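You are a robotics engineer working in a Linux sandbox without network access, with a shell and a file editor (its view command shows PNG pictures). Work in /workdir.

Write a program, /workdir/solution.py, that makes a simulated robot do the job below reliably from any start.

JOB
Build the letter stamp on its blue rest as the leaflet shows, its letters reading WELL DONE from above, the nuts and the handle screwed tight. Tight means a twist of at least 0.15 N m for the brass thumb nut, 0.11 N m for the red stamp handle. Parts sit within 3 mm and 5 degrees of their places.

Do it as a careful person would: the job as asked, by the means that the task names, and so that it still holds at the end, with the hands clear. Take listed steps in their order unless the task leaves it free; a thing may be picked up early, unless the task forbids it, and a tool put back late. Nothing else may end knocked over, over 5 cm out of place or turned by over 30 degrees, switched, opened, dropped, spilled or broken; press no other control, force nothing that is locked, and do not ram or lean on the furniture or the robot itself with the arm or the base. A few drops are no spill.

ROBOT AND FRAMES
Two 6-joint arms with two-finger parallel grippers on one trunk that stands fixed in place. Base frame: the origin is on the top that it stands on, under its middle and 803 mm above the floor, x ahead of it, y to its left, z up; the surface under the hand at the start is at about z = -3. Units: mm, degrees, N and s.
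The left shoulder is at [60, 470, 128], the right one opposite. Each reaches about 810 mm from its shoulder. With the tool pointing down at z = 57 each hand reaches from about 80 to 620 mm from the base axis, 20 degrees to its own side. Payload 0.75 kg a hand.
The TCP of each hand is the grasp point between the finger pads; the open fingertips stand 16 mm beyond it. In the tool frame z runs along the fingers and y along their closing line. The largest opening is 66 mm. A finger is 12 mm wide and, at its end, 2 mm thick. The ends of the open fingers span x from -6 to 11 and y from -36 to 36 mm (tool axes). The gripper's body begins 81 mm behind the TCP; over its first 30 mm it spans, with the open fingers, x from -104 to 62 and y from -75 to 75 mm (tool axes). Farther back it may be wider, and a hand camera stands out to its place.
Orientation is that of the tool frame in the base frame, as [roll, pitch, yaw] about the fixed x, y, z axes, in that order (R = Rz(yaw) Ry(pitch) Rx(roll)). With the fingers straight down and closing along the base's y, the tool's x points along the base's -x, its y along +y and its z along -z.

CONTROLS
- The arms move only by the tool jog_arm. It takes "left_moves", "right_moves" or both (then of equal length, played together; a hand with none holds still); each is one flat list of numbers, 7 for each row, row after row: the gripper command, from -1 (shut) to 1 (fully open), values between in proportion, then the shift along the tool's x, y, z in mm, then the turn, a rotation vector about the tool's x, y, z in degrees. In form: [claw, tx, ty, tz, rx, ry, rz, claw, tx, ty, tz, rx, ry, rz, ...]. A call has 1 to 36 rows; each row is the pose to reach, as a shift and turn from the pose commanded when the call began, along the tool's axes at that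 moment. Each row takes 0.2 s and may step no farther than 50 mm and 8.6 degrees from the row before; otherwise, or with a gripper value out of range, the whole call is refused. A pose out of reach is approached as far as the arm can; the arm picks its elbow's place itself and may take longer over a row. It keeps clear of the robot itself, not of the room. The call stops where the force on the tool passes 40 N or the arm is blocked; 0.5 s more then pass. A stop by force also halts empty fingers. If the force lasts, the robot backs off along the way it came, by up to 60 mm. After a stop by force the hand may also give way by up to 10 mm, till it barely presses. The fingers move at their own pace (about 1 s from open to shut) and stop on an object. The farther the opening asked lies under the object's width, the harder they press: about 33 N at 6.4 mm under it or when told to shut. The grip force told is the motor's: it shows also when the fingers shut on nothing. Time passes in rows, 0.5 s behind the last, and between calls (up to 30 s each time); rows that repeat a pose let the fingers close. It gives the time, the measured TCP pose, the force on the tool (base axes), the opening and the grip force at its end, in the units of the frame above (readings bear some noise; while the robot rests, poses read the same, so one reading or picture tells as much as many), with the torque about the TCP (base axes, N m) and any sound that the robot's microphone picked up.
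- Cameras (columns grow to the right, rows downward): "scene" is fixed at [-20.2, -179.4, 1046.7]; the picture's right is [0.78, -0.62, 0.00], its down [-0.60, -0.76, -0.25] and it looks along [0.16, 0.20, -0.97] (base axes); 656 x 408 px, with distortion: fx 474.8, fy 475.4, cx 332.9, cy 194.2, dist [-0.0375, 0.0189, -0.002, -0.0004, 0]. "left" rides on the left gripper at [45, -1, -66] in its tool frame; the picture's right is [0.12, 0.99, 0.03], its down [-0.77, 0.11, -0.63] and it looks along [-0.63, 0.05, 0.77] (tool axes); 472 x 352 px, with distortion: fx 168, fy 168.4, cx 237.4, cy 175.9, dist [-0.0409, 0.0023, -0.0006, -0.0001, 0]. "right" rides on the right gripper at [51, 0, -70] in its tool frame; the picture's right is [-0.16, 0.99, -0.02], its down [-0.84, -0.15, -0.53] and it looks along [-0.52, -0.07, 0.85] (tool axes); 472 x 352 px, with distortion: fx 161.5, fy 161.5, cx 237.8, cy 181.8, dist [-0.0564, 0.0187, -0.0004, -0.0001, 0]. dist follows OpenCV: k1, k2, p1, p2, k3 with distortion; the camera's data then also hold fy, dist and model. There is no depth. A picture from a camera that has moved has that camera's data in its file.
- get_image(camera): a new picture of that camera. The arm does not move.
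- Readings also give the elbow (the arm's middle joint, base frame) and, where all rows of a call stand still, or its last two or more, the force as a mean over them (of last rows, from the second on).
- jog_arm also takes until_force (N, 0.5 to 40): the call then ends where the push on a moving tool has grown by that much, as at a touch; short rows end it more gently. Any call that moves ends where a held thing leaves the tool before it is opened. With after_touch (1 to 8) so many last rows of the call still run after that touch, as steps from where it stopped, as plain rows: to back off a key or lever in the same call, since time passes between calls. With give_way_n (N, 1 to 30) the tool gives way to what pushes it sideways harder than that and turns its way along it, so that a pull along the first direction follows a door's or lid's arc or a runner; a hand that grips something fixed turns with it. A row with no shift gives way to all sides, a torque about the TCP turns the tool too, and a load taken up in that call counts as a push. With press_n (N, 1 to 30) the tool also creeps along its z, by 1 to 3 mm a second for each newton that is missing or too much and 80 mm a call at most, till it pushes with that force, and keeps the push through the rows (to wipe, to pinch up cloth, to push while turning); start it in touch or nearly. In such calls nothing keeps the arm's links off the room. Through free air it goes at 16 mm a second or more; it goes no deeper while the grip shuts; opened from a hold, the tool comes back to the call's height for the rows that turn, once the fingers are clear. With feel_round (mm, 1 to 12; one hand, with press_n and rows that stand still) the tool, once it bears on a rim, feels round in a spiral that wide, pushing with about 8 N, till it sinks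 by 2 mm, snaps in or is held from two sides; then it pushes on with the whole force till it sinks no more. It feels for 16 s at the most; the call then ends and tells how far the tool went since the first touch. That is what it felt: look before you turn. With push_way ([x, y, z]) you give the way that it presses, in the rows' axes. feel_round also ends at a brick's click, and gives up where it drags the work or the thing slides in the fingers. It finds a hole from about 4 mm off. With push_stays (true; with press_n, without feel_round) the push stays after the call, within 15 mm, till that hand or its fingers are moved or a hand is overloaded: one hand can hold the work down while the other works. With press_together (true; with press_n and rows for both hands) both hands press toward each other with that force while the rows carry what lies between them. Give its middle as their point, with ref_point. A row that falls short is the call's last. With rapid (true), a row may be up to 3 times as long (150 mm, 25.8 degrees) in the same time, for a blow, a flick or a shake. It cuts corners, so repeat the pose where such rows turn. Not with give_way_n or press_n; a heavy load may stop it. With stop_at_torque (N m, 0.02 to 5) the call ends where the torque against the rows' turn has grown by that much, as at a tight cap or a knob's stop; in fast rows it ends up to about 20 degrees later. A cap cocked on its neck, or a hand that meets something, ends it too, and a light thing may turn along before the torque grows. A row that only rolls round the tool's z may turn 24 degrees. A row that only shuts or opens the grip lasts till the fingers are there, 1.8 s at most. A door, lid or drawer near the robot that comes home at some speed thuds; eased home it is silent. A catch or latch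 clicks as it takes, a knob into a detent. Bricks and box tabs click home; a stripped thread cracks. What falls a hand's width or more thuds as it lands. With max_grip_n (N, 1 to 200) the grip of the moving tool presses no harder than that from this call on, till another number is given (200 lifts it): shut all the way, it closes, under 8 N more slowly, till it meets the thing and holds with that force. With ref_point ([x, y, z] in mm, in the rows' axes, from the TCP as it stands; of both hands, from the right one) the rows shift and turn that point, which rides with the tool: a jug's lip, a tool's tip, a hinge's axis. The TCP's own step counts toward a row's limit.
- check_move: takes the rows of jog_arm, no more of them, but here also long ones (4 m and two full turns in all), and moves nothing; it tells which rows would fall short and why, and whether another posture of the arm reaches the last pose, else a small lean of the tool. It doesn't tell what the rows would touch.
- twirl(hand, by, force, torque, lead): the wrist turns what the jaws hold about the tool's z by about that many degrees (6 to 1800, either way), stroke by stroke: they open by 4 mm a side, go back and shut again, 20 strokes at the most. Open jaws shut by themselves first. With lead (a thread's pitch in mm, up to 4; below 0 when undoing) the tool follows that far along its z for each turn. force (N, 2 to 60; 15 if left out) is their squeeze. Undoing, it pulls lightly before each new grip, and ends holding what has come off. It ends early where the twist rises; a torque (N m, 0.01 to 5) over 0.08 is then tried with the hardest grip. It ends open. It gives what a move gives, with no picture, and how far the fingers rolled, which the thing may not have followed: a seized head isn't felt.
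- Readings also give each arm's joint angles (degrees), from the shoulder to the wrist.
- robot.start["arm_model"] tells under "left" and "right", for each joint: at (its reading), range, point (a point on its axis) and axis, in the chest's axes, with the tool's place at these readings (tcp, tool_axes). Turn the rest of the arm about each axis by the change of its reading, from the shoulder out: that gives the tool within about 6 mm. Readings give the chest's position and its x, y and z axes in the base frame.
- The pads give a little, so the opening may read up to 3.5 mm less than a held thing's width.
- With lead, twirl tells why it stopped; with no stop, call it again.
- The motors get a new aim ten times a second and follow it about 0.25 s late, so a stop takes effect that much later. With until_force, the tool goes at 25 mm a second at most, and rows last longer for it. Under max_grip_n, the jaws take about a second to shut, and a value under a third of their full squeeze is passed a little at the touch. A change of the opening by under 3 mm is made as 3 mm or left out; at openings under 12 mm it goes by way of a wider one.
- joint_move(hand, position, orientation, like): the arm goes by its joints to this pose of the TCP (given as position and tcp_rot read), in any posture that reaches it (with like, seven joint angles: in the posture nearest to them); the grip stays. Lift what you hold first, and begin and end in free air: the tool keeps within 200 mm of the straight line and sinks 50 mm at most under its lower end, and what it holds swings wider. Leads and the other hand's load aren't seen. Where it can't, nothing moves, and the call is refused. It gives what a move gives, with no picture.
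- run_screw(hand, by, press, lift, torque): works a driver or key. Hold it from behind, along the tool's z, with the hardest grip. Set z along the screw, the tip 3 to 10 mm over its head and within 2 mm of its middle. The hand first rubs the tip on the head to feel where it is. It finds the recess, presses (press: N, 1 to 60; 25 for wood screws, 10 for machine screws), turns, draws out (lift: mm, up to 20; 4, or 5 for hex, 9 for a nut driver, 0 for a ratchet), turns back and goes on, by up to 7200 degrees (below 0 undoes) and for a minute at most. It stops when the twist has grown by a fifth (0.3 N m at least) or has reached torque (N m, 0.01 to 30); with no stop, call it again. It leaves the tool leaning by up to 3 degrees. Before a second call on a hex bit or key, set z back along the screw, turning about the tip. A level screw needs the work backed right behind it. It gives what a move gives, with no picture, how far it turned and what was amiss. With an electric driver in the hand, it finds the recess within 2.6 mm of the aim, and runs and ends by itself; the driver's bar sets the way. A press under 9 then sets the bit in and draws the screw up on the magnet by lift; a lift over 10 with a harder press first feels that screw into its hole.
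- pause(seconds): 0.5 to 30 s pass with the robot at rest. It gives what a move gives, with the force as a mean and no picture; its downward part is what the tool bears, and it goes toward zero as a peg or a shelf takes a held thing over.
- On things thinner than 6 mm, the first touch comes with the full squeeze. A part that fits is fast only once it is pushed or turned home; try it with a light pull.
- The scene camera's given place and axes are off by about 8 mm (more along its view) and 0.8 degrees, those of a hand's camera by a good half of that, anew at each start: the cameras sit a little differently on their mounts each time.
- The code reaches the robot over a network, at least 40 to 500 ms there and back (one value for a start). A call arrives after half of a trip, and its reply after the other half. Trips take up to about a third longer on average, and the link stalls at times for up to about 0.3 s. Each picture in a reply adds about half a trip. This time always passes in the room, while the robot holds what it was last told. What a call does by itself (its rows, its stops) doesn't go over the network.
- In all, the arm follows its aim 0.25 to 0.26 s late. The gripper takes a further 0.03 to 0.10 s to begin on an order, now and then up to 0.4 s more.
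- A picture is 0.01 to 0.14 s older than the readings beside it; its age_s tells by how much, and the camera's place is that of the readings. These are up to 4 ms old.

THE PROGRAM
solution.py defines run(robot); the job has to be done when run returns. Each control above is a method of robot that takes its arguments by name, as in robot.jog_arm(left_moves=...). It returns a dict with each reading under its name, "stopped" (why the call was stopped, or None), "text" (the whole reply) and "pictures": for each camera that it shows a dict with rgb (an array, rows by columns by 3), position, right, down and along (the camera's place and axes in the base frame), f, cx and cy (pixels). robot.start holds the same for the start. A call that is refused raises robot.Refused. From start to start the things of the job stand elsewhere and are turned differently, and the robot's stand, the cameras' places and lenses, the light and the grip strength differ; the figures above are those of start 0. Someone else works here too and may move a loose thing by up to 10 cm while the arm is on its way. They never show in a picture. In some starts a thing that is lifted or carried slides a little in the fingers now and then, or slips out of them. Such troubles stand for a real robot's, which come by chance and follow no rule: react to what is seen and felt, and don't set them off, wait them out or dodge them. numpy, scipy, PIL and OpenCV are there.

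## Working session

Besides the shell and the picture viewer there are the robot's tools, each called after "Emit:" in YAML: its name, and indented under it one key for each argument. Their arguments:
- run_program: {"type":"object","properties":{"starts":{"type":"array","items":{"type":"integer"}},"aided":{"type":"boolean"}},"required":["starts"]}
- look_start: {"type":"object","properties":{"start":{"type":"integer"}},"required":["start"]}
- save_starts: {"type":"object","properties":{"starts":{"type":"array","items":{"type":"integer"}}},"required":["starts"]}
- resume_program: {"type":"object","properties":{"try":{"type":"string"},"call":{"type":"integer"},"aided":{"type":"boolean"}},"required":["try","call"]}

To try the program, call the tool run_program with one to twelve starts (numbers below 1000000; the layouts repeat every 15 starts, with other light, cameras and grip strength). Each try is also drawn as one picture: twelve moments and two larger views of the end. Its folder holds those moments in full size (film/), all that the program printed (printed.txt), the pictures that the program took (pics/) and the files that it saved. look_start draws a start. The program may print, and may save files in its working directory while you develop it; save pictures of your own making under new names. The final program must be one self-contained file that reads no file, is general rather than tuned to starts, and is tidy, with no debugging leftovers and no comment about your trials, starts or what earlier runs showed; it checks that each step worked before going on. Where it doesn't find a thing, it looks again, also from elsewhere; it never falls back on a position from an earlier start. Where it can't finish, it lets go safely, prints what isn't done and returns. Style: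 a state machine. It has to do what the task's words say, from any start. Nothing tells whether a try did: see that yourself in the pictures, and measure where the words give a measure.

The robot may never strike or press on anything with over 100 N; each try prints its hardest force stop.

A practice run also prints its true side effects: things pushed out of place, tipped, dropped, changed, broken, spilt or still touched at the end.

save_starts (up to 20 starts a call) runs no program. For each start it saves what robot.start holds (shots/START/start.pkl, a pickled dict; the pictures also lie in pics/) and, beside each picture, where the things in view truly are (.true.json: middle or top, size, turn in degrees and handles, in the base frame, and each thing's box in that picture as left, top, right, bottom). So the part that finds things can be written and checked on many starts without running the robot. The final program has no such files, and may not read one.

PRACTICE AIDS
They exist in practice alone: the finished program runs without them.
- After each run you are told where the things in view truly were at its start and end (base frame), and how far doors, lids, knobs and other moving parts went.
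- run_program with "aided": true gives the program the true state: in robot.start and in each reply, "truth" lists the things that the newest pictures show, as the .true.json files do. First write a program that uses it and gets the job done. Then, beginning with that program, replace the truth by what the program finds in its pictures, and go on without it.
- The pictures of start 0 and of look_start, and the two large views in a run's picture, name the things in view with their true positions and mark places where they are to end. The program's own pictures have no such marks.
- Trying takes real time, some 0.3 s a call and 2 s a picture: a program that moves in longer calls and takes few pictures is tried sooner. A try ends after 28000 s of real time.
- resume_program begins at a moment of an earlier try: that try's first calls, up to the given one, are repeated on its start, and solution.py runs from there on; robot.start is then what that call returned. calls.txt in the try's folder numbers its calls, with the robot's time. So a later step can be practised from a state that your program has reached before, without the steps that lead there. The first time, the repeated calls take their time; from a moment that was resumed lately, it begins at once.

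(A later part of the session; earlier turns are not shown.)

```bash
cd /workdir && cat src/e_view.py src/f_hand.py
```

```text
# ------------------------------------------------------------------ seeing

GAMMA = 2.2


class Edges:
    """A thing's edge points in a picture, and the picture's contrast across each of them.

    slope tells how far each point moves across its edge, in pixels, when the thing shifts
    (mm) or turns (degrees) in the camera's axes or grows (percent).
    """

    def __init__(self, view, thing, placed, scale):
        picture = self.picture = view.picture
        points, along, tint, seen = thing.shape.seen_from(inv(placed)[:3, 3] / scale)
        spots = apply(placed, points * scale)
        arms = spots - apply(placed, thing.shape.middle * scale)
        pixels = picture.project(spots)
        keep = np.flatnonzero(seen & (spots[:, 2] > 20) & (norm(spots) < 270) & picture.inside(pixels, 4))
        if thing is not view.fingers:
            keep = keep[~thing.shape.hides(inv(placed)[:3, 3] / scale, points[keep])]
            keep = keep[~view.hidden(spots[keep], thing)]
        self.pixels, self.tint, spots, arms = pixels[keep], tint[keep], spots[keep], arms[keep]
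        self.marks = np.isin(keep, np.flatnonzero(thing.shape.rows[:, 16]))
        self.along = unit(picture.project(spots + 0.2 * along[keep] @ placed[:3, :3].T) - self.pixels)
        self.across = np.c_[-self.along[:, 1], self.along[:, 0]]
        shift = ((picture.project(spots[:, None] + 0.01 * np.eye(3)) - self.pixels[:, None]) * self.across[:, None]).sum(2) * 100
        self.slope = np.c_[shift, np.radians(np.cross(arms, shift)), (shift * arms).sum(1) / 100]
        apart = self.pixels[None] - self.pixels[:, None]
        gap, lengthwise = (abs((apart * way[:, None]).sum(2)) for way in (self.across, self.along))
        crowded = (gap > 0.5) & (gap < 2.2) & (lengthwise < 4) & (abs(self.along @ self.along.T) > 0.95)
        self.trust = np.where(crowded.any(1), 0.2, 1.0)

    def scan(self, reach):
        steps = np.arange(-reach - 0.5, reach + 0.6, 0.5)
        line = self.pixels[:, None] + steps[:, None] * self.across[:, None]
        values = sum(self.picture.sample(line + aside * self.along[:, None]) for aside in (-1.3, 0, 1.3)) / 3
        if reach < 6:  # A blurred edge is steepest at its true place only in linear light.
            level = values.mean(1, keepdims=True) + 10
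            values = level / GAMMA * (np.maximum(values + 10, 0) / level) ** GAMMA
        fall = values[:, :-2] - values[:, 2:]
        self.contrast = np.where(self.tint.any(1)[:, None], np.maximum((fall * self.tint[:, None]).sum(2), 0), 0.7 * norm(fall))
        self.steps, self.reach = steps[1:-1], reach
        self.strength = self.contrast ** 2 / (self.contrast ** 2 + self.picture.faint ** 2)

    def search(self, mean, cov, prior_mean, prior_weight, chance):
        """The change of pose that puts most points on contrast, by narrowing random draws."""
        strength = (self.strength + 0.5 * self.contrast / (self.contrast + 25)) * np.sqrt(self.trust)[:, None]
        best = mean
        for _ in range(7):
            blur = np.sqrt(np.median(((self.slope @ cov) * self.slope).sum(1))) / 2
            wide = ndimage.maximum_filter1d(strength, 1 + 2 * int(blur), axis=1)
            wide = ndimage.gaussian_filter1d(wide, blur + 0.5, axis=1)
            draws = mean + chance.standard_normal((1500, 7)) @ np.linalg.cholesky(cov + 1e-6 * np.eye(7)).T
            places = np.clip(np.rint((draws @ self.slope.T + self.reach) * 2).astype(int), 0, len(self.steps) - 1)
            off = draws - prior_mean
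            score = wide[np.arange(len(wide)), places].sum(1) - 0.3 * ((off @ prior_weight) * off).sum(1)
            order = np.argsort(-score)[:30]
            best, mean, cov = draws[order[:5]].mean(0), draws[order].mean(0), np.cov(draws[order].T) * 1.3
            if blur < 0.3:
                break
        return best

    def match(self, expected, tolerance):
        """For each point the offset of the clearest edge near the expected one, and its weight."""
        before, here, after = self.contrast[:, :-2], self.contrast[:, 1:-1], self.contrast[:, 2:]
        places = self.steps[1:-1] + np.clip(0.25 * (before - after) / np.minimum(before - 2 * here + after, -1e-6), -1, 1)
        score = (here >= before) * (here > after) * np.sqrt(here) * np.exp(-0.5 * ((places - expected[:, None]) / tolerance) ** 2)
        pick = np.arange(len(score)), score.argmax(1)
        near = np.maximum(0, 1 - ((places[pick] - expected) / (2 * tolerance)) ** 2) ** 2
        return places[pick], self.strength[:, 1:-1][pick] * near * (score[pick] > 0) * self.trust


class Fit:
    """A thing's pose in a camera's axes that best explains the picture, given the belief."""

    PIXEL_ERROR = 0.4

    def __init__(self, view, thing):
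        self.view, self.thing = view, thing
        self.placed, self.scale = inv(view.camera()) @ thing.pose(), thing.size()
        self.floor = np.r_[0.06, 0.06, 0.15, np.multiply((0.15, 0.15, 0.1), thing.shaky), 0.15 * np.sqrt(thing.shaky)]
        self.count, self.support, self.marks, self.surprise = 0, 0.0, 1.0, 0.0
        slope = view.belief.slope(self.miss)[1]
        cov = slope @ view.belief.cov @ slope.T + np.diag(self.floor ** 2)
        prior_weight, moved = np.linalg.inv(cov), np.zeros(7)
        for share in (1.0, 0.2, 0.0):
            edges = self.edges = Edges(view, thing, self.placed, self.scale)
            if len(edges.pixels) < 10:
                return
            doubt = share * np.sqrt(np.percentile(((edges.slope @ cov) * edges.slope).sum(1), 90))
            edges.scan(int(min(3.5 * doubt + 4, 50)))
            step = np.zeros(7)
            if doubt > 0.9:
                step = edges.search(step, cov * (1.3 * share) ** 2, -moved, prior_weight, view.chance)
            for tolerance in (1.5, 1.0, 0.7, 0.6) if share else (0.7, 0.6):
                offsets, weights = edges.match(edges.slope @ step, tolerance)
                weighted = edges.slope.T * weights / self.PIXEL_ERROR ** 2
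                self.weight = weighted @ edges.slope
                step = np.linalg.solve(self.weight + prior_weight, weighted @ offsets - prior_weight @ moved)
            self.pull = weighted @ offsets - self.weight @ step
            middle = apply(self.placed, thing.shape.middle * self.scale) + step[:3]
            self.scale *= 1 + step[6] / 100
            self.placed = pose(middle, turn(step[3:6]) @ self.placed[:3, :3]) @ pose(-thing.shape.middle * self.scale)
            moved += step
        self.weights = weights
        self.count, self.support = edges.trust.sum(), weights.sum() / edges.trust.sum()
        if edges.marks.any():
            self.marks = weights[edges.marks].sum() / edges.trust[edges.marks].sum()
        self.surprise = np.sqrt(moved @ prior_weight @ moved)

    def miss(self):
        """How the believed pose and scale differ from the fitted ones."""
        believed, size, middle = inv(self.view.camera()) @ self.thing.pose(), self.thing.size(), self.thing.shape.middle
        return np.r_[apply(believed, middle * size) - apply(self.placed, middle * self.scale),
                     turn_of(believed @ inv(self.placed)), 100 * (size / self.scale - 1)]

    def accept(self):
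        self.view.belief.learn(self.miss, self.weight, self.pull, self.floor)


class View:
    """A picture from a hand's camera; it holds until that hand moves."""

    def __init__(self, arm, data, things):
        self.belief, self.camera, self.things = arm.belief, arm.camera, things
        self.picture, self.fingers = Picture(data), Fingers(arm)
        self.chance = np.random.default_rng(0)

    def hidden(self, spots, looked_for):
        """Which points, in the camera's axes, lie behind the fingers or another thing."""
        hidden, camera = np.zeros(len(spots), bool), self.camera()
        for thing in [self.fingers] + [thing for thing in self.things if thing.carrier and thing is not looked_for]:
            back = inv(thing.pose()) @ camera
            hidden |= thing.shape.hides(back[:3, 3] / thing.scale(), apply(back, spots) / thing.scale(),
                                        1.0 if thing is self.fingers else -0.3)
        return hidden

    def clear(self):
        """An image that is 1 where the fingers leave the view clear."""
        picture, back = self.picture, inv(self.fingers.pose()) @ self.camera()
        pixels = np.dstack(np.meshgrid(np.arange(2, picture.width, 4), np.arange(2, picture.height, 4)))
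        hidden = self.fingers.shape.hides(back[:3, 3], apply(back, 300 * picture.rays(pixels)), 2.0)
        return cv2.resize(np.float32(~hidden).reshape(pixels.shape[:2]), (picture.width, picture.height))


# ------------------------------------------------------------------ moving

DOWN = pose(rotation=np.diag([-1.0, 1, -1]))
TIP = 16.0
WIDEST = 66.0
WRIST_LIMIT = 173.0
TRAVEL_HEIGHT = 108.0
TRUNK_CLEAR = 150.0


class Trouble(Exception):
    """A step did not go as it should."""


class OutOfReach(Trouble):
    """The arm cannot get there."""


class Hand(Arm):
    """Moves an arm to true poses, leading each joint by as much as it trails its command.

    How far the joints trail, and where exactly the command stands, is learnt from each move.
    """

    def __init__(self, robot, belief, side):
        super().__init__(belief, side, robot.start)
        self.robot, self.reply, self.claw = robot, robot.start, 1.0
        self.drive = Belief()
        self.drive.reset("friction", (0.06, 0.15, 0.12, 0.06, 0.08, 0.06, 0.1))
        self.drive.reset("droop", (0.001, 0.15, 0.1, 0.001, 0.03, 0.001, 0.1))
        self.lose_aim()

    def call(self, name, **arguments):
        self.reply = getattr(self.robot, name)(**arguments)
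        self.take(self.reply)
        return self.reply

    def lose_aim(self):
        """After a call that sets the command by itself, it is known only roughly."""
        self.aim, self.ways = self.read, np.zeros(6)
        self.drive.reset("aim", (4, 4, 6, 1, 1, 1))

    def trail(self, angles, ways):
        """By how much the joints trail their commands when they move these ways."""
        reach = (abs(self.linkage.load(angles)[1]) - 5) / 2.5 * np.eye(6)[1]
        friction = self.drive["friction"] + (0.2, 0.68, 0.46, 0.2, 0.25, 0.2, 0.22)
        droop = self.drive["droop"] + (0, -0.8, -0.46, 0, 0, 0, -0.3)
        return droop[:6] + droop[6] * reach + ways * (friction[:6] + friction[6] * reach)

    def learn_trail(self, moved):
        to_joints = np.linalg.inv(self.linkage.slope(self.angles)[1])

        def miss():
            aim = self.aim @ nudge(self.drive["aim"])
            ahead = np.r_[aim[:3, 3] - self.read[:3, 3], turn_of(aim @ inv(self.read))]
            return to_joints @ ahead - self.trail(self.angles, self.ways * moved)

        scatter = to_joints * (0.45, 0.45, 0.45, 0.17, 0.17, 0.17)
        floor = np.where(moved, 0.06, (0.25, 0.9, 0.5, 0.25, 0.3, 0.25))
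        self.drive.loosen("aim", (0.1, 0.1, 0.1, 0.02, 0.02, 0.02))
        self.drive.learn(miss, np.linalg.inv(scatter @ scatter.T), np.zeros(6), floor)
        self.aim = self.aim @ nudge(self.drive["aim"])
        self.drive.mean[self.drive.slots["aim"]] = 0

    def angles_for(self, goal, angles=None, unwind=True):
        """The readings at which the tool truly is at the goal, or None if it is out of reach.

        Unless it may unwind, the wrist rather stays at its limit than swings all the way round.
        """
        angles = self.angles if angles is None else angles
        for _ in range(3):
            angles = self.linkage.solve(goal @ inv(self.pose(angles)) @ self.linkage.chain(angles)[0], angles)
            if angles is None:
                return None
        return np.r_[angles[:5], np.clip(wrap(angles[5]) if unwind else angles[5], -WRIST_LIMIT, WRIST_LIMIT)]

    def jog(self, aims, **options):
        """Command a run of poses, one a row; tells whether all of them were run."""
        while aims:
            rows = [np.r_[self.claw, six_of(inv(self.aim) @ aim)] for aim in aims[:36]]
            rows = list(itertools.takewhile(lambda row: norm(row[4:]) < 150, rows))
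            reply = self.call("jog_arm", **{self.side + "_moves": np.ravel(rows).round(4).tolist()}, **options)
            self.aim, aims = aims[len(rows) - 1], aims[len(rows):]
            if reply["stopped"] or any("out of reach" in key for key in reply):
                self.lose_aim()
                return False
        return True

    def line(self, start, goal, step):
        """Joint angles along a straight, eased line to the goal, up to so many mm a row."""
        end = self.angles_for(goal, start, unwind=min(goal[2, 3], self.pose(start)[2, 3]) > TRAVEL_HEIGHT - 15)
        if end is None:
            raise OutOfReach("a place is out of the %s hand's reach" % self.side)
        first, last = (self.linkage.chain(angles)[0] for angles in (start, end))
        length = norm(last[:3, 3] - first[:3, 3])
        swing = max(norm(turn_of(inv(first) @ last)), norm(self.linkage.slope(start)[1][3:] @ (end - start)))
        count = int(max(1.6 * length / step, swing / 5, 1 + np.sqrt(length) / 1.4)) + 1
        path = [start]
        for share in (1 - np.cos(np.pi * np.arange(1, count + 1) / count)) / 2:
            between = self.linkage.chain(start + share * (end - start))[0]
            between[:3, 3] = first[:3, 3] + share * (last[:3, 3] - first[:3, 3])
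            path.append(self.linkage.solve(between, path[-1]))
            if path[-1] is None:
                raise OutOfReach("the way is out of the %s hand's reach" % self.side)
        return path[1:]

    def move(self, *goals, step=35.0, free=True, **options):
        """Go through the goals; free tells that the hand touches nothing at the end."""
        path = [self.angles]
        for goal in goals:
            path += self.line(path[-1], goal, step)
        aims, anchor, turned_at = [], self.angles, self.angles
        self.ways = self.ways * 0.5
        for angles in path[1:]:
            ways = np.where(abs(angles - anchor) > 0.03, np.sign(angles - anchor), self.ways)
            turned_at = np.where(ways != self.ways, anchor, turned_at)
            anchor, self.ways = np.where(abs(angles - anchor) > 0.03, angles, anchor), ways
            aims.append(self.linkage.chain(angles + self.trail(angles, ways))[0])
        if not self.jog(aims + aims[-1:], **options):
            raise Trouble(self.reply["stopped"]) if self.reply["stopped"] else OutOfReach("the %s hand fell short" % self.side)
        moved = (self.angles - turned_at) * self.ways > 0.3
        if free:
            self.learn_trail(moved)

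    def travel(self, goal, height=TRAVEL_HEIGHT):
        """Go to the goal above everything on the table, and around the trunk."""
        start = self.pose()
        rise, over = (flat(z=max(height - end[2, 3], 0)) @ end for end in (start, goal))
        way = [rise] if rise[2, 3] - start[2, 3] > 3 else []
        nearest = min(np.linspace(rise[:3, 3], over[:3, 3]), key=lambda spot: norm(spot[:2]))
        if norm(nearest[:2]) < min(TRUNK_CLEAR, norm(start[:2, 3]), norm(goal[:2, 3])) - 10:
            way.append(pose((TRUNK_CLEAR, nearest[1], nearest[2]), rise[:3, :3]))
        self.move(*way, over, *([goal] if over[2, 3] > goal[2, 3] else []))

    def lift(self, by, **options):
        self.move(flat(z=by) @ self.pose(), **options)

    def twist(self, by, rate, **options):
        """Roll the wrist alone, clockwise as seen from above; tells whether it got all the way."""
        aims = [self.aim @ flat(z=THREAD_PITCH * angle / 360, yaw=angle) for angle in np.linspace(0, by, 2 + int(abs(by) / rate))[1:]]
        return self.jog(aims + aims[-1:], **options)

    def torque(self):
        return self.reply[self.side + "_moment"][2]

    def open_to(self, width, **options):
        rows = 2 + int(abs(width - self.opening) / 12)
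        self.claw = float(np.clip(2 * width / WIDEST - 1, -1, 1))
        self.jog([self.aim] * rows, **options)
```

```bash
cd /workdir && cat src/g_find.py src/h_parts.py
```

```text
# ----------------------------------------------------------------- finding

def likeness(rgb, colour):
    """From 0 to 1: how like a colour, given as hue and saturation, these values are."""
    hue, saturation = colour
    off = rgb @ np.exp(1j * np.radians(np.array([0, 120, 240]) - hue)) / (np.maximum(rgb.max(-1), 0) + 8) - saturation
    glare = 0.7 * (rgb[..., 1] > 235)
    return np.maximum((1 + (off.real / (0.1 + 0.4 * saturation)) ** 2 + (off.imag / 0.17) ** 2) ** -2, glare)


def face_values(view, part, points):
    """The picture at a grid of points on the top of a part."""
    points = np.insert(points, 2, part.shape.middle[2], axis=-1) * part.size()
    return view.picture.sample(view.picture.project(apply(inv(view.camera()) @ part.pose(), points)))


def read_letter(view, block):
    """How well the likeliest letter matches the top of a block, that letter, and its turn."""
    ticks = np.arange(-20, 21) / 2
    face = face_values(view, block, np.dstack(np.meshgrid(ticks, ticks))) @ np.float32([0.3, 0.5, 0.2])
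    matches = []
    for letter, quarters in itertools.product(STROKES, range(4)):
        sheet = np.rot90(cv2.GaussianBlur(np.float32(glyph(letter)), None, 12)[60:-60:10, 60:-60:10], -quarters)
        match = cv2.matchTemplate(face, sheet * (-1 if letter in DARK_LETTERS else 1), cv2.TM_CCOEFF_NORMED)
        matches.append((match.max(), letter, 90 * quarters % (180 if letter in "ON" else 360)))
    return max(matches)


class Chart:
    """A picture laid flat on a level plane, with the borders of a part's colour marked in it."""

    WAYS = 16

    def __init__(self, view, part, middle, reach):
        self.view, self.part, self.middle = view, part, np.array(middle, float)
        self.grain = 2.0 if part.shape.radius > 50 else 0.75
        self.margin = int((part.shape.radius + 10) / self.grain)
        self.cells = int(reach / self.grain)
        spots = apply(inv(view.camera()), self.grid(self.cells + self.margin))
        pixels = view.picture.project(spots)
        rgb = cv2.GaussianBlur(view.picture.sample(pixels), None, 0.6)
        seen = (view.picture.sample(pixels, view.clear()) > 0.5) & view.picture.inside(pixels) & (spots[..., 2] > 20)
        like, shade = np.float32(likeness(rgb, part.colour)), np.log(np.maximum(rgb, 0) + 20)

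        def moved(image, way):
            return np.roll(image, -np.rint([way.real, way.imag]).astype(int), (0, 1))

        def differs(first, second):
            change = np.square(first - second).sum(2)
            return change / (change + 0.06)

        self.borders = []
        for way in np.exp(2j * np.pi * np.arange(self.WAYS) / self.WAYS):
            border = differs(shade, moved(shade, 4 * way)) * (1 - 0.6 * differs(moved(shade, 1.5j * way), moved(shade, -1.5j * way)))
            self.borders.append(np.where(seen & moved(seen, 4 * way), like * border, np.float32(0.08)))

    def grid(self, cells):
        ticks = np.arange(-cells, cells + 1) * self.grain
        x, y = np.meshgrid(ticks, ticks, indexing="ij")
        return np.dstack([x, y, 0 * x]) + self.middle

    def match(self, placed, yaw):
        """How well the part's outline fits, for each shift of it from this pose."""
        back = inv(placed)
        eye, plane = apply(back, self.view.camera()[:3, 3]), apply(back, self.grid(self.margin))
        mask = self.part.shape.hides(eye / self.part.scale(), (2 * plane - eye).reshape(-1, 3) / self.part.scale())
        mask = mask.reshape(plane.shape[:2])
        depth = ndimage.distance_transform_edt(mask)
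        inward = np.gradient(ndimage.gaussian_filter(np.float32(mask), 1.5))
        ring = np.argwhere((depth > 1.9) & (depth < 2.9))
        ring = ring[np.argsort(np.arctan2(*(ring - ring.mean(0)).T))][::1 + len(ring) // 90]
        size, sides = 2 * self.cells + 1, ([], [], [], [])
        for i, j in ring:
            way = np.degrees(np.arctan2(-inward[1][i, j], -inward[0][i, j]))
            sides[round((way - yaw) / 90) % 4].append(self.borders[round(way / 360 * self.WAYS)][i:i + size, j:j + size])
        return np.exp(np.mean([np.log(sum(side) / len(side) + 1e-3) for side in sides if side], axis=0))

    def guesses(self, lie, period, floor):
        """The likeliest poses of the part if it lies like this at any yaw, each with its score."""
        yaws = np.arange(0, period, 5 if self.grain > 1 else 15)
        poses = [flat(*self.middle[:2], floor, yaw) @ lie for yaw in yaws]
        scores = np.array(list(map(self.match, poses, yaws)))
        best = scores.max(0)
        peaks = np.argwhere(best == ndimage.maximum_filter(best, 15))
        peaks = sorted(map(tuple, peaks), key=lambda peak: -best[peak])[:6]
        return [(best[i, j], flat(*np.subtract((i, j), self.cells) * self.grain) @ poses[scores[:, i, j].argmax()])
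                for i, j in peaks]


# ------------------------------------------------------------------- parts

UPRIGHT = np.eye(4)


class Part:
    """A part whose pose is kept relative to what carries it: the table, another part or a hand.

    Its place in the stamp is home, a point of its base. It is gripped across its y axis, with
    the fingertips at the height tip, and meets its base when it is entry above its place.
    """

    side = "right"
    shaky, size_doubt = 1.0, 0.05
    period, yaws, shifts = 180, (0, 180), (0, 15, -15, 30, -30)
    opening = parting = WIDEST
    sink, play, torque, letter = 4.0, 0.5, None, None

    def __init__(self, belief, base=None, home=None):
        self.belief, self.base, self.home = belief, base, home
        self.carrier, self.seat, self.offset = None, np.zeros(3), UPRIGHT
        self.hint, self.placed, self.troubles, self.failed_grips = None, False, 0, []
        belief.reset((self, "size"), [self.size_doubt])

    def scale(self):
        return 1 + self.belief["scale"][0] / 100

    def size(self):
        """The scale at which it appears in pictures, where rounded edges mislead."""
        return self.scale() + self.belief[self, "size"][0] / 100

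    def pose(self):
        return self.carrier.pose() @ pose(self.seat * self.scale()) @ self.offset @ nudge(self.belief[self])

    def point(self, x=0.0, y=0.0, z=0.0):
        """The pose of a point of the part, given in nominal mm."""
        return self.pose() @ pose(np.multiply((x, y, z), self.scale()))

    def target(self):
        return self.base.point(*self.home)

    def put(self, carrier, seat, offset, spread):
        self.carrier, self.seat, self.offset = carrier, np.array(seat, float), offset
        self.belief.reset(self, spread)

    def lose(self):
        self.hint, self.carrier, self.placed = self.pose()[:2, 3], None, False

    def slack(self):
        """How far it may have slid since it was last seen."""
        if isinstance(self.carrier, Hand):
            return np.array([3.0, 0.2, 4.0, 0.3, 3.0, 0.5])
        reach = 2 * self.play if self.placed else 4.0
        return np.array([reach, reach, 0.2, 0.1, 0.1, min(50 * reach / self.shape.radius, 8)])


class Rest(Part):
    name, shape, colour, skin = "rest", rest_shape(), (-151, 0.32), polygon(74)


class Frame(Part):
    name, shape, colour, skin = "frame", frame_shape(), (60, 0.16), polygon(10) * (8, 1)
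    width, tip, entry, play = FRAME_WIDTH, 1.0, WALL_TOP - LEDGE_TOP, 1.2


class Plate(Part):
    name, shape, colour, skin = "plate", plate_shape(), (30, 0.5), polygon(36) * (2.5, 1)
    width, tip, entry = PLATE_WIDTH, -1.0, STUD_TOP - COLLAR_TOP


class Block(Part):
    COLOURS = {"W": (9, 0.68), "E": (51, 0.71), "L": (111, 0.52), "D": (-140, 0.45), "O": (26, 0.67), "N": (-71, 0.37)}
    side, skin = "left", np.vstack([rectangle(14.2, width) for width in (3, 8, 13)])
    shaky, size_doubt, period, shifts = 12.0, 1.0, 90, (2.5,)
    width, tip, entry, opening, parting = 16.3, STEM_TOP + 2, STEM_TOP, 31.0, 23.0

    def __init__(self, belief, base, home, letter):
        super().__init__(belief, base, home)
        self.name, self.letter = "letter " + letter, letter
        self.shape, self.colour = block_shape(letter), self.COLOURS[letter]


class Nut(Part):
    name, shape, colour, skin = "nut", nut_shape(), (47, 0.66), polygon(15)
    shaky, size_doubt, period, yaws, shifts = 12.0, 1.0, 1, range(0, 360, 36), (0,)
    width, tip, entry, opening, parting = 21.0, 4.0, STUD_TOP - COLLAR_TOP - PLATE_THICK, 30.0, 30.0
    sink, torque = 1.8, 0.15


class Handle(Nut):
    name, shape, colour, skin = "handle", handle_shape(), (7, 0.7), polygon(22)
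    width, tip, entry, opening, parting = 30.0, 28.0, PLATE_STUD_TOP - PLATE_THICK, 44.0, 40.0
    sink, torque = 3.5, 0.11
```

```bash
cd /workdir && cat src/i_bench.py src/j_job.py; cat dev/x5.py
```

```text
# --------------------------------------------------------------- the bench

SIDES = {"left": 1, "right": -1}
SEARCH_SPOTS = [(x, y) for x in (15, 100, 185, 270) for y in (-230, 230)] + [(135, 0), (185, 0), (270, 0)]


class Bench:
    """Both hands and all the parts; looks at them, and looks for them."""

    def __init__(self, robot):
        self.robot, self.belief = robot, Belief()
        belief = self.belief
        belief.reset("scale", [3.0])
        self.table = Table(belief)
        self.hands = {side: Hand(robot, belief, side) for side in ("right", "left")}
        self.rest = Rest(belief)
        self.frame = Frame(belief, self.rest, (0, 0, LEDGE_TOP))
        self.plate = Plate(belief, self.frame, (0, 0, COLLAR_TOP))
        blocks = [Block(belief, self.frame, (*slot_place(row, column), FRAME_THICK - STEM_TOP), letter)
                  for row, word in enumerate(("WELL", "DONE")) for column, letter in enumerate(word)]
        nuts = [Nut(belief, self.frame, (x, 0, COLLAR_TOP + PLATE_THICK)) for x in (-STUD_AT, STUD_AT)]
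        self.steps = [self.frame, *blocks, self.plate, *nuts, Handle(belief, self.plate, (0, 0, PLATE_THICK))]
        self.parts = [self.rest] + self.steps
        self.hand = self.view = None

    def use(self, side):
        """Work on with this hand, with the other one out of the way; None clears both."""
        for other, hand in self.hands.items():
            parking = flat(280, 310 * SIDES[other], 135) @ DOWN
            if other != side and norm(hand.pose()[:3, 3] - parking[:3, 3]) > 40:
                hand.travel(parking)
        self.hand = self.hands.get(side, self.hand)

    def held(self):
        return next((part for part in self.parts if part.carrier is self.hand and self.hand), None)

    def stamp(self):
        return [self.rest] + [part for part in (self.frame, self.plate) if part.placed]

    def look(self, *parts):
        """Take a picture and learn from it; returns those of the parts that are not where they should show."""
        side = self.hand.side
        self.view = View(self.hand, self.robot.get_image(camera=side)["pictures"][side], self.parts)
        if not self.held():
            fit = Fit(self.view, self.view.fingers)
            if fit.support > 0.5 and fit.surprise < 5:
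                fit.accept()
        return [part for part in parts if not self.track(part)]

    def track(self, part):
        fit = Fit(self.view, part)
        if fit.count < 20:
            return True
        if fit.support < 0.62 or fit.surprise > 3.5:
            firm = self.belief.cov.copy()
            self.belief.loosen(part, part.slack())
            slid = Fit(self.view, part)
            if slid.support > max(0.45, fit.support + (0.05 if fit.surprise < 4.5 else -0.05)):
                fit = slid
            else:
                self.belief.cov = firm
        if fit.support > 0.45 and fit.surprise < 6:
            fit.accept()
            return True
        return False

    def vantage(self, spot, height, yaw=0.0):
        """A tool pose from which the camera sees the spot past the fingers and what they hold."""
        held = self.held()
        if not held:
            return flat(*spot[:2], height, yaw) @ DOWN @ flat(x=-15)
        over = flat(*spot[:2], height, yaw_of(self.hand.pose() @ DOWN)) @ DOWN
        return max((over @ flat(y=way * (held.shape.radius + 15)) for way in (-1, 1)), key=lambda goal: norm(goal[:2, 3]))

    def find(self, part):
        """Look for the part, first where it was last seen, then all over the table."""
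        if part.carrier:
            part.lose()
        known = [other.pose()[:2, 3] for other in self.steps if other.carrier is self.table and other.side == part.side]
        near = known[-1] if known else (185, 0) if part is self.rest else (100, 230 * SIDES[part.side])
        spots = SEARCH_SPOTS if part.hint is None else SEARCH_SPOTS + [tuple(part.hint)]
        spots = sorted(spots, key=lambda spot: norm(np.subtract(spot, near if part.hint is None else part.hint)))
        for yaw in (0, 60):
            least, untried, tried = 0.46, [], []
            for spot in spots:
                if self.go_over(spot, 130, yaw, part.side):
                    least = max(least - 0.06, 0.2)
                    untried = sorted(untried + self.guesses(part, spot, 130)[:3], key=lambda guess: guess[0])
                while untried and untried[-1][0] > least:
                    guess = untried.pop()[1]
                    if all(norm(guess[:2, 3] - other) > 15 for other in tried):
                        tried.append(guess[:2, 3])
                        if self.examine(part, guess, yaw):
                            return
        raise Trouble("the %s is nowhere to be seen" % part.name)

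    def go_over(self, spot, height, yaw, side):
        """Look down on the spot with the nearer hand; tells whether it could."""
        if not self.held():
            self.use(side if abs(spot[1]) < 140 else "left" if spot[1] > 0 else "right")
        goal = self.vantage(spot, height, yaw)
        goal[:2, 3] *= max(1, 125 / norm(goal[:2, 3]))
        self.hand.claw = self.hand.claw if self.held() else 1.0
        try:
            self.hand.travel(goal, height)
        except OutOfReach:
            return False
        self.look()
        return True

    def guesses(self, part, spot, reach):
        """Poses near the spot at which the part may lie, the likeliest first."""
        floor = self.table.pose()[2, 3] + (0 if part is self.rest else 10)
        chart = Chart(self.view, part, (*spot, floor + part.shape.middle[2]), reach)
        taken = [other.pose()[:2, 3] for other in self.steps if other.carrier and other.shape.radius < 50 > part.shape.radius]
        found = [guess for guess in chart.guesses(UPRIGHT, part.period, floor) if all(norm(guess[1][:2, 3] - other) > 12 for other in taken)]
        return sorted(found, key=lambda guess: -guess[0])

    def examine(self, part, guess, yaw):
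        """Look closely at a guess, and take it as the part's pose if it proves right."""
        large = part.shape.radius > 50
        if not self.go_over(guess[:2, 3], 115 if large else 95, wrap(yaw_of(guess) + 90, 180) if large else yaw, part.side):
            return False
        for _, placed in self.guesses(part, guess[:2, 3], 25)[:2]:
            if large and abs(wrap(yaw_of(placed) + 90)) > 90:
                placed = placed @ flat(yaw=180)
            fit = self.try_pose(part, placed)
            if fit:
                self.belief.loosen(part, (30, 30, 0, 0, 0, 10))
                fit.accept()
                return True
        part.carrier = None
        return False

    def try_pose(self, part, placed):
        """The fit of the part from about this pose, if its edges, colour and letter are there."""
        def lay(where):
            spread = (2, 2, 0.02 if part is self.rest else 6, 0.1, 0.1, 3 if part.shape.radius > 50 else 7)
            part.put(self.table, (0, 0, 0), inv(self.table.pose()) @ where, spread)

        lay(placed)
        if part.letter:
            placed = placed @ flat(yaw=read_letter(self.view, part)[2])
            lay(placed)
        fit = Fit(self.view, part)
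        if fit.count < 25 or fit.support < 0.55 or fit.marks < 0.45 or fit.surprise > 4.5:
            return None
        lay(self.view.camera() @ fit.placed)
        right = np.percentile(likeness(face_values(self.view, part, part.skin[None]), part.colour), 25) > 0.2
        if part.letter:
            match, letter, turned = read_letter(self.view, part)
            right = right and match > 0.75 and (letter, turned) == (part.letter, 0)
        lay(placed)
        return fit if right else None


# ----------------------------------------------------------------- the job

class Job(Bench):
    """The state machine: each state does one step and returns the next state."""

    def __init__(self, robot):
        super().__init__(robot)
        self.part, self.yaw = self.rest, 0.0

    def run(self):
        state = self.get_bearings
        while state:
            try:
                state = state()
            except (Trouble, self.robot.Refused) as trouble:
                print("%s: %s" % (self.part.name, trouble))
                self.part.troubles += 1
                state = None if state == self.finish else self.recover if self.part.troubles < 8 else self.finish
        missing = [part.name for part in self.steps if not part.placed]
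        print("Not done: %s." % ", ".join(missing) if missing else "The stamp is built.")

    def get_bearings(self):
        """Both hands look at the rest from several sides, which shows how their readings err."""
        self.use(None)
        self.find(self.rest)
        for side in ("right", "left"):
            self.use(side)
            for height, yaw, claw in ((150, 0, -0.4), (60, 10, 0.3), (105, 70, 1.0), (75, -60, 0.6)):
                self.hand.claw = claw
                goal = self.vantage(self.rest.pose()[:3, 3], height, yaw_of(self.rest.pose()) + 90 + yaw)
                goal[0, 3] = max(goal[0, 3], 125)
                self.hand.travel(goal, 60)
                self.look(self.rest)
        return self.choose

    def choose(self):
        waiting = [part for part in self.steps if not part.placed]
        if not waiting:
            return self.finish
        for self.part in waiting:
            if not self.part.carrier and (self.part is waiting[0] or not self.part.letter):
                self.find(self.part)
        self.part = waiting[0]
        return self.grasp

    def place_yaw(self, grip):
        """The yaw in its place at which the part, held by this grip, suits the wrist; and the wrist's angle."""
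        part = self.part
        yaws = (0,) if part.letter else range(0, 360, 10) if part.torque else part.yaws
        reached = [(yaw, self.hand.angles_for(part.target() @ flat(yaw=yaw) @ grip)) for yaw in yaws]
        best = 155 * SIDES[self.hand.side] if part.torque else 0
        return min(((yaw, 999 if angles is None else angles[5]) for yaw, angles in reached), key=lambda pair: abs(pair[1] - best))

    def choose_grip(self):
        """The tool's pose on the part that keeps the fingers clear of other parts and the wrist off its limits."""
        part, fingers = self.part, finger_shape(self.part.opening)
        others = np.vstack([apply(other.pose(), other.shape.seen_from(np.array([0, 0, 1e3]))[0] * other.scale())
                            for other in self.parts if other.carrier and other is not part])

        def cost(grip):
            goal = part.pose() @ grip
            angles = self.hand.angles_for(goal)
            if angles is None:
                return np.inf
            wrist = max(abs(angles[5]) - 5, 0 if part.torque else abs(self.place_yaw(grip)[1]))
            failed = sum(abs(goal[:3, 1] @ other[:3, 1]) ** 4 * (norm(goal[:3, 3] - other[:3, 3]) < 10) for other in part.failed_grips)
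            return (wrist / 100) ** 6 + norm(grip[:2, 3]) / 5 + 30 * failed - 3 * min(fingers.gap(apply(inv(goal), others)), 4)

        return min((flat(z=part.tip * part.scale() + TIP, yaw=yaw) @ DOWN @ flat(x=-shift)
                    for yaw in part.yaws for shift in part.shifts), key=cost)

    def grasp(self):
        part = self.part
        y = part.pose()[1, 3]
        self.use(part.side if abs(y) < 140 else "left" if y > 0 else "right")
        hand, grip = self.hand, self.choose_grip()
        hand.claw = 2 * part.opening / WIDEST - 1
        hand.travel(flat(z=25) @ part.pose() @ grip)
        if self.look(part):
            part.lose()
            raise Trouble("it is no longer where it lay")
        if norm((inv(part.pose() @ grip) @ hand.pose())[:2, 3]) > 1.5:
            hand.move(flat(z=15) @ part.pose() @ grip)
        hand.move(part.pose() @ grip, step=5, free=False)
        self.look(part)
        part.failed_grips.append(part.pose() @ grip)
        if abs(inv(part.pose() @ grip) @ hand.pose())[:3, 3].max() > 3:
            raise Trouble("the fingers did not get down beside it")
        hand.open_to(0, max_grip_n=200)
        if not self.holds():
            raise Trouble("the fingers did not close on it")
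        held = inv(hand.pose()) @ part.pose()
        part.put(hand, (0, 0, 0), pose(held[:3, 3] * (1, 0, 1), (DOWN if part.torque else inv(grip))[:3, :3]),
                 (0.5, 0.15, 0.5, 0.2, 0.3, 8 if part.torque else 0.3))
        part.failed_grips.pop()
        return self.carry

    def holds(self):
        hand = self.hand
        return abs(hand.opening - self.part.width * self.part.scale()) < 2.5 and hand.reply[hand.side + "_grasp_force"] > 3

    def over_place(self, rise, aside=(0, 0)):
        """The tool's pose that puts the held part so high above its place."""
        return self.part.target() @ flat(*aside, rise, self.yaw) @ inv(self.part.pose()) @ self.hand.pose()

    def off_place(self):
        return (inv(self.part.target()) @ self.part.pose())[:3, 3]

    def watch(self):
        """Look at the held part and at the stamp."""
        missing = self.look(self.part, *self.stamp())
        if not self.holds():
            raise Trouble("it slipped out of the fingers")
        return missing

    def carry(self):
        part, hand = self.part, self.hand
        hand.lift(25, step=12)
        self.yaw = self.place_yaw(inv(part.pose()) @ hand.pose())[0]
        goal = self.over_place(part.entry + 35)
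        if part.shape.radius > 50:
            hand.travel(max((goal @ flat(y=way * 90) for way in (-1, 1)), key=lambda aside: aside[0, 3]))
            self.watch()
            hand.move(self.over_place(part.entry + 20))
        else:
            hand.travel(goal)
            self.watch()
        return self.seat

    def seat(self):
        part, hand = self.part, self.hand
        entry = part.entry * part.scale()
        for attempt in range(12):
            aside = 0.5 * np.sqrt(max(attempt - 1, 0)) * np.array([np.cos(2.4 * attempt), np.sin(2.4 * attempt)])
            hand.move(self.over_place(entry + 7, aside), step=15)
            self.watch()
            for rise in (3, 2.5, 2):
                hand.move(self.over_place(entry + rise, aside), step=15)
                if norm(self.off_place()[:2] - aside) < 1.2 * part.play:
                    break
            hand.move(self.over_place(entry - 4, aside), step=2, free=False)
            self.jostle()
            self.watch()
            if entry - self.off_place()[2] > part.sink / 2:
                break
        else:
            raise Trouble("it does not go into its place")
        if part.torque:
            return self.screw
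        hand.move(self.over_place(-1.0), step=4, free=False)
        return self.release

    def jostle(self):
        """After a touch, the held part and the stamp may have shifted a little."""
        for part in self.stamp() + [self.part]:
            self.belief.loosen(part, part.slack() * (0.2 if part.placed else 0.05))

    def screw(self):
        part, hand = self.part, self.hand
        for _ in range(14):
            room = 168 + hand.angles[5] * SIDES[hand.side]
            if not hand.twist(room, 8, stop_at_torque=0.1):
                break
            self.let_go()
            self.regrip()
        return self.release

    def let_go(self):
        part = self.part
        self.hand.open_to(part.parting)
        rise = self.off_place()[2] if part.torque else 0
        self.jostle()
        part.put(part.base, part.home, flat(z=rise), (part.play, part.play, 1.0 if part.torque else 0.3, 0.2, 0.2, 10 if part.torque else 1.5))

    def regrip(self):
        part, hand = self.part, self.hand
        grip = flat(z=self.off_place()[2] + part.tip * part.scale() + TIP) @ DOWN
        yaw, wrist = self.place_yaw(grip)
        hand.twist((hand.angles[5] - wrist) * SIDES[hand.side], 23)
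        self.look(*self.stamp(), part)
        hand.move(part.target() @ flat(z=self.off_place()[2] + part.tip * part.scale() + TIP, yaw=yaw) @ DOWN)
        hand.open_to(0, max_grip_n=12)

    def release(self):
        part = self.part
        self.let_go()
        self.hand.lift(45, step=20)
        part.placed = True
        if part in self.look(*dict.fromkeys(self.stamp() + [part])):
            part.lose()
            raise Trouble("it did not stay in its place")
        return self.choose

    def recover(self):
        part, hand = self.part, self.hand
        if part.carrier is hand and self.holds():
            return self.carry
        if part.carrier is hand:
            part.lose()
        hand.open_to(max(part.opening, hand.opening))
        hand.travel(flat(z=max(TRAVEL_HEIGHT - hand.pose()[2, 3], 0)) @ hand.pose())
        return self.choose if self.rest.carrier else self.get_bearings

    def finish(self):
        self.use(None)


def run(robot):
    Job(robot).run()
def tr(j,*names): return ' '.join('%s%s/%d/%d'%(t['name'].split()[-1][0],fm(t['centre'],0),t['yaw'],t['tilt']) for t in TRUTH[0] if 'yaw' in t and norm(t['centre']-j.rest.pose()[:3,3])<100 and t['name'].split()[-1] in names)
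def _noblocks(j,r,robot): j.steps=[p for p in j.steps if not p.letter]
wrapm(Job,'__init__',_noblocks)
def screw(self):
    part, hand = self.part, self.hand
    say('SCREW',part.name,tr(self,'rest','frame','nut','handle'))
    for _ in range(12):
        room = 168 + hand.angles[5] * SIDES[hand.side]
        if not hand.twist(room, 8, stop_at_torque=0.1): break
        self.let_go(); self.regrip(); add(tr(self,'frame',part.name))
    self.let_go(); self.regrip(); add(tr(self,'rest','frame',part.name))
    hand.open_to(0,max_grip_n=200)
    for i in range(60):
        hand.twist(2 if i<25 else 4,2)
        if i%5==4: self.look(); add(tr(self,'rest','frame',part.name))
        if abs(hand.torque())>(0.3 if part.name=='nut' else 1.2): break
    self.look(); add(tr(self,'rest','frame',part.name))
    return self.release
Job.screw=screw
```

```bash
cd /workdir && cat dev/spy.py dev/show.py dev/calls.py dev/replay.py dev/r1.py dev/ed.py dev/build.py dev/lib.py
```

```text
import pickle,traceback,time as _time
np.set_printoptions(suppress=True,precision=1,linewidth=200)
WALL=[0,0];LOG=[];TXT=[''];J=[None];TRUTH=[[]]
def say(*a): TXT.append(' '.join(str(x) for x in a))
def add(*a): TXT[-1]+=' '+' '.join(str(x) for x in a)
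def fm(v,p=1): return '('+' '.join('%.*f'%(p,x) for x in v)+')'
class Spy:
    def __init__(s,robot): s.r=robot; s.start=robot.start; s.Refused=robot.Refused; LOG.append(('start',{},robot.start))
    def __getattr__(s,n):
        def f(**k):
            t=_time.time(); r=getattr(s.r,n)(**k); q=dict(r); WALL[n=='get_image']+=_time.time()-t
            if n!='get_image': q.pop('pictures',0)
            else:
                q['pictures']={c:dict(p,rgb=cv2.imencode('.png',np.asarray(p['rgb'],np.uint8))[1]) for c,p in r['pictures'].items()}; TRUTH[0]=r.get('truth',[])
            LOG.append((n,k,q))
            x={a:str(r[a])[:110] for a in r if not a.startswith(('left_','right_','chest','clock','text','pictures','truth')) and 'joints allow' not in a and r[a]}
            if x: say('   #',len(LOG)-1,x)
            return r
        return f
def wrapm(cls,name,after=None,before=None):
    old=getattr(cls,name)
    def new(s,*a,**k):
        if before: before(s,*a,**k)
        r=old(s,*a,**k)
        if after: after(s,r,*a,**k)
        return r
    new.__name__=name; setattr(cls,name,new)
FITS=[]
def _fit(f,r,view,thing):
    if f.count and (thing.name!='fingers' or f.support<.6 or f.surprise>3): add('%s:%d/%.2f/%.1f'%(thing.name[-1] if 'letter' in thing.name else thing.name[:2],f.count,f.support,f.surprise)+('m%.1f'%f.marks if f.marks<.6 else ''))
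    if f.count: FITS.append((len(LOG)-1,thing.name,np.float16(f.edges.pixels),np.float16(f.weights/f.edges.trust)))
wrapm(Fit,'__init__',_fit)
def _look(j,r,*p):
    o=j.part
    if r: add('MISSING',[x.name for x in r])
    if o.carrier is j.hand: add('hand',fm(six_of(inv(j.hand.pose()@DOWN)@o.pose())[:3]),'%.1f'%tilt_of(inv(j.hand.pose()@DOWN)@o.pose()))
    if o.carrier and o.base and o.base.carrier and norm(j.off_place())<60: add('off',fm(j.off_place()))
wrapm(Bench,'look',_look,lambda j,*p:say(' look',len(LOG)))
wrapm(Hand,'move',lambda h,r,*g,**k:say('  go',len(LOG)-1,h.side[0],fm(h.pose()[:3,3],0),'err',fm(h.pose()[:3,3]-g[-1][:3,3]),'%.1f'%norm(turn_of(inv(g[-1])@h.pose())),'F',fm(h.reply[h.side+'_ft_force'],0),'j7 %.0f'%h.angles[5]))
wrapm(Hand,'twist',lambda h,r,by,*a,**k:say('  twist',len(LOG)-1,'%.0f'%by,r,'j7 %.1f'%h.angles[5],'M %.2f lag %.1f'%(h.torque(),six_of(inv(h.read)@h.aim)[5]),'w',h.opening,'F',fm(h.reply[h.side+'_ft_force'],0),fm(h.pose()[:3,3]-J[0].part.target()[:3,3])))
wrapm(Hand,'open_to',lambda h,r,w,**k:say('  claw',len(LOG)-1,'%.0f'%w,h.opening,h.reply[h.side+'_grasp_force']))
wrapm(Bench,'guesses',lambda j,r,p,*a,**k:add('| guess',*['%.2f@%d,%d'%(g[0],*g[1][:2,3]) for g in r[:3]]))
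wrapm(Bench,'find',lambda j,r,p:say('FOUND',p.name,fm(p.pose()[:3,3]),'%.0f'%yaw_of(p.pose()),'tilt %.0f'%tilt_of(p.pose())),lambda j,p:say('FIND',p.name))
for _n in('get_bearings','grasp','carry','seat','screw','tighten','release','recover','finish','stand_up','inspect','set_down'):
    if hasattr(Job,_n): wrapm(Job,_n,None,lambda j,_n=_n:say(_n.upper(),j.part.name,'t=%.0f'%(j.hand or j.hands['left']).reply['clock'],'s=%.3f'%j.part.scale()))
_print=print
def print(*a): say('!!',*a); _print(len(LOG)-1,*a)
def run(robot):
    t0=_time.time()
    try: J[0]=Job(Spy(robot)); J[0].run()
    except BaseException: say(traceback.format_exc()); _print(traceback.format_exc()[-500:])
    finally:
        _print('calls',len(LOG),'pics',sum(x[0]=='get_image' for x in LOG),fm(WALL,0),'real %.0f cpu %.0f'%(_time.time()-t0,_time.process_time()))
        pickle.dump(LOG,open('log.pkl','wb')); pickle.dump(FITS,open('fits.pkl','wb')); open('say.txt','w').write('\n'.join(TXT)+'\n')
import sys,pickle,cv2,glob,numpy as np
# show.py run cols zoom idx...   (idx with suffix r: raw; zoom<0: crop around the fingertips)
d=sorted(glob.glob(f'/workdir/runs/{sys.argv[1]}*'))[0]
L=pickle.load(open(d+'/log.pkl','rb')); F=pickle.load(open(d+'/fits.pkl','rb')); cols=int(sys.argv[2]); z=abs(float(sys.argv[3])); ims=[]
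for t in sys.argv[4:]:
    i=int(t.rstrip('r')); n,k,r=L[i]; p=r['pictures'][k['camera']]; a=cv2.imdecode(p['rgb'],1)[...,::-1].astype(float)
    im=cv2.resize((255*np.clip(a/np.percentile(a,99.5),0,1)**.8).astype(np.uint8),None,fx=z,fy=z,interpolation=cv2.INTER_CUBIC)
    if t[-1]!='r':
        for _,_,P,W in {f[1]:f for f in F if f[0]==i}.values():
            for u,w in zip(P.astype(float),W): cv2.circle(im,tuple(int(x) for x in np.rint((u+.5)*z-.5)),int(z>1.9),(0,255,0) if w>.3 else (255,0,255),-1)
    if float(sys.argv[3])<0: im=im[int(70*z):int(230*z),int(156*z):int(316*z)].copy()
    else: im=im[:int(250*z)].copy()
    cv2.putText(im,t,(4,14),0,.5,(255,255,255),1); ims.append(im)
while len(ims)%cols: ims.append(np.zeros_like(ims[0]))
cv2.imwrite('/workdir/v/a.png',np.vstack([np.hstack(ims[i:i+cols]) for i in range(0,len(ims),cols)]))
import sys,glob,pickle,numpy as np
np.set_printoptions(suppress=True,precision=1,linewidth=200)
L=pickle.load(open(sorted(glob.glob(f'/workdir/runs/{sys.argv[1]}*'))[0]+'/log.pkl','rb'))
f=lambda v,p=1:' '.join('%.*f'%(p,x) for x in v)
for i in range(int(sys.argv[2]),int(sys.argv[3])+1):
    n,k,r=L[i]
    if n=='jog_arm':
        s='left' if 'left_moves' in k else 'right'; m=k[s+'_moves']
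        print(i,len(m)//7,f(m[-6:]),'|',f(np.array(r[s+'_joint angles'])[[0,1,3,4,5,6]]),'|',f(r[s+'_position']),'|',f(r[s+'_ft_force'],0),'|',f(r[s+'_moment'],2),r[s+'_width'],'t%.1f'%r['clock'],*[a[:60]+str(r[a])[:60] for a in r if 'joints allow' in a])
import sys,glob,pickle,os
def load(run,cur=False):
    d=sorted(glob.glob(f'/workdir/runs/{run}*'))[0]; g={'__name__':'sol'}
    exec(compile(open('/workdir/solution.py' if cur else d+'/solution.py').read(),'sol','exec'),g)
    L=pickle.load(open(d+'/log.pkl','rb')); cv2=g['cv2']
    class End(BaseException): pass
    class R:
        start=L[0][2]; i=0
        class Refused(Exception): pass
        def __getattr__(s,n):
            def f(**k):
                R.i+=1
                if R.i>=len(L) or L[R.i][0]!=n: raise End()
                r=dict(L[R.i][2])
                if 'pictures' in r: r['pictures']={c:dict(p,rgb=cv2.imdecode(p['rgb'],1)) for c,p in r['pictures'].items()}
                return r
            return f
    def go():
        g['_print']=lambda *a:None
        try: g['J'][0]=g['Job'](g['Spy'](R())); g['J'][0].run()
        except End: pass
    return g,L,R,go
from replay import *
import numpy as np
g,L,R,go=load(sys.argv[1]); H=g['Hand']; old=H.move; N=[]
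def move(h,*goals,**k):
    q0=h.angles.copy(); want=h.angles_for(goals[-1],unwind=False); old(h,*goals,**k)
    N.append((R.i,h.side,q0,want,h.angles.copy(),h.ways.copy(),h.trail(h.angles,h.ways),k.get('free',True)))
H.move=move; go(); pickle.dump(N,open('/tmp/moves%s.pkl'%sys.argv[1],'wb'))
def sub(p,*pairs):
    s=open('/workdir/src/'+p).read()
    for a,b in pairs:
        assert s.count(a)==1,(p,a,s.count(a)); s=s.replace(a,b)
    open('/workdir/src/'+p,'w').write(s)
def cut(p,a,b,new=''):
    s=open('/workdir/src/'+p).read(); i=s.index(a); j=s.index(b,i+1) if b else len(s); old=s[i:j]
    open('/workdir/src/'+p,'w').write(s[:i]+new+s[j:]); return old
import sys,glob
s=''.join(open(f).read() for f in sorted(glob.glob('/workdir/src/[a-z]_*.py')))
for f in sys.argv[1:]: s+='\n\n'+open('/workdir/dev/'+f+'.py').read()
open('/workdir/solution.py','w').write(s); compile(s,'s','exec'); print(len(s.splitlines()),'lines')
import glob,pickle,sys,time
for _f in sorted(glob.glob('/workdir/src/[a-y]_*.py')): exec(compile(open(_f).read(),_f,'exec'))
np.set_printoptions(suppress=True,precision=2,linewidth=200)
def canvas(pic,z=2): return cv2.resize((255*np.clip(pic.rgb[...,::-1]/np.percentile(pic.rgb,99.5),0,1)**.8).astype(np.uint8),None,fx=z,fy=z,interpolation=cv2.INTER_CUBIC)
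def draw(im,fit,z=2):
    if not fit.count: return
    for u,w in zip(fit.edges.pixels,fit.weights/fit.edges.trust): cv2.circle(im,tuple(int(x) for x in np.rint((u+.5)*z-.5)),1,(0,255,0) if w>.3 else (255,0,255),-1)
def grid(ims,cols,out='/workdir/v/a.png'):
    ims=list(ims)
    while len(ims)%cols: ims.append(np.zeros_like(ims[0]))
    cv2.imwrite(out,np.vstack([np.hstack(ims[i:i+cols]) for i in range(0,len(ims),cols)]))
```

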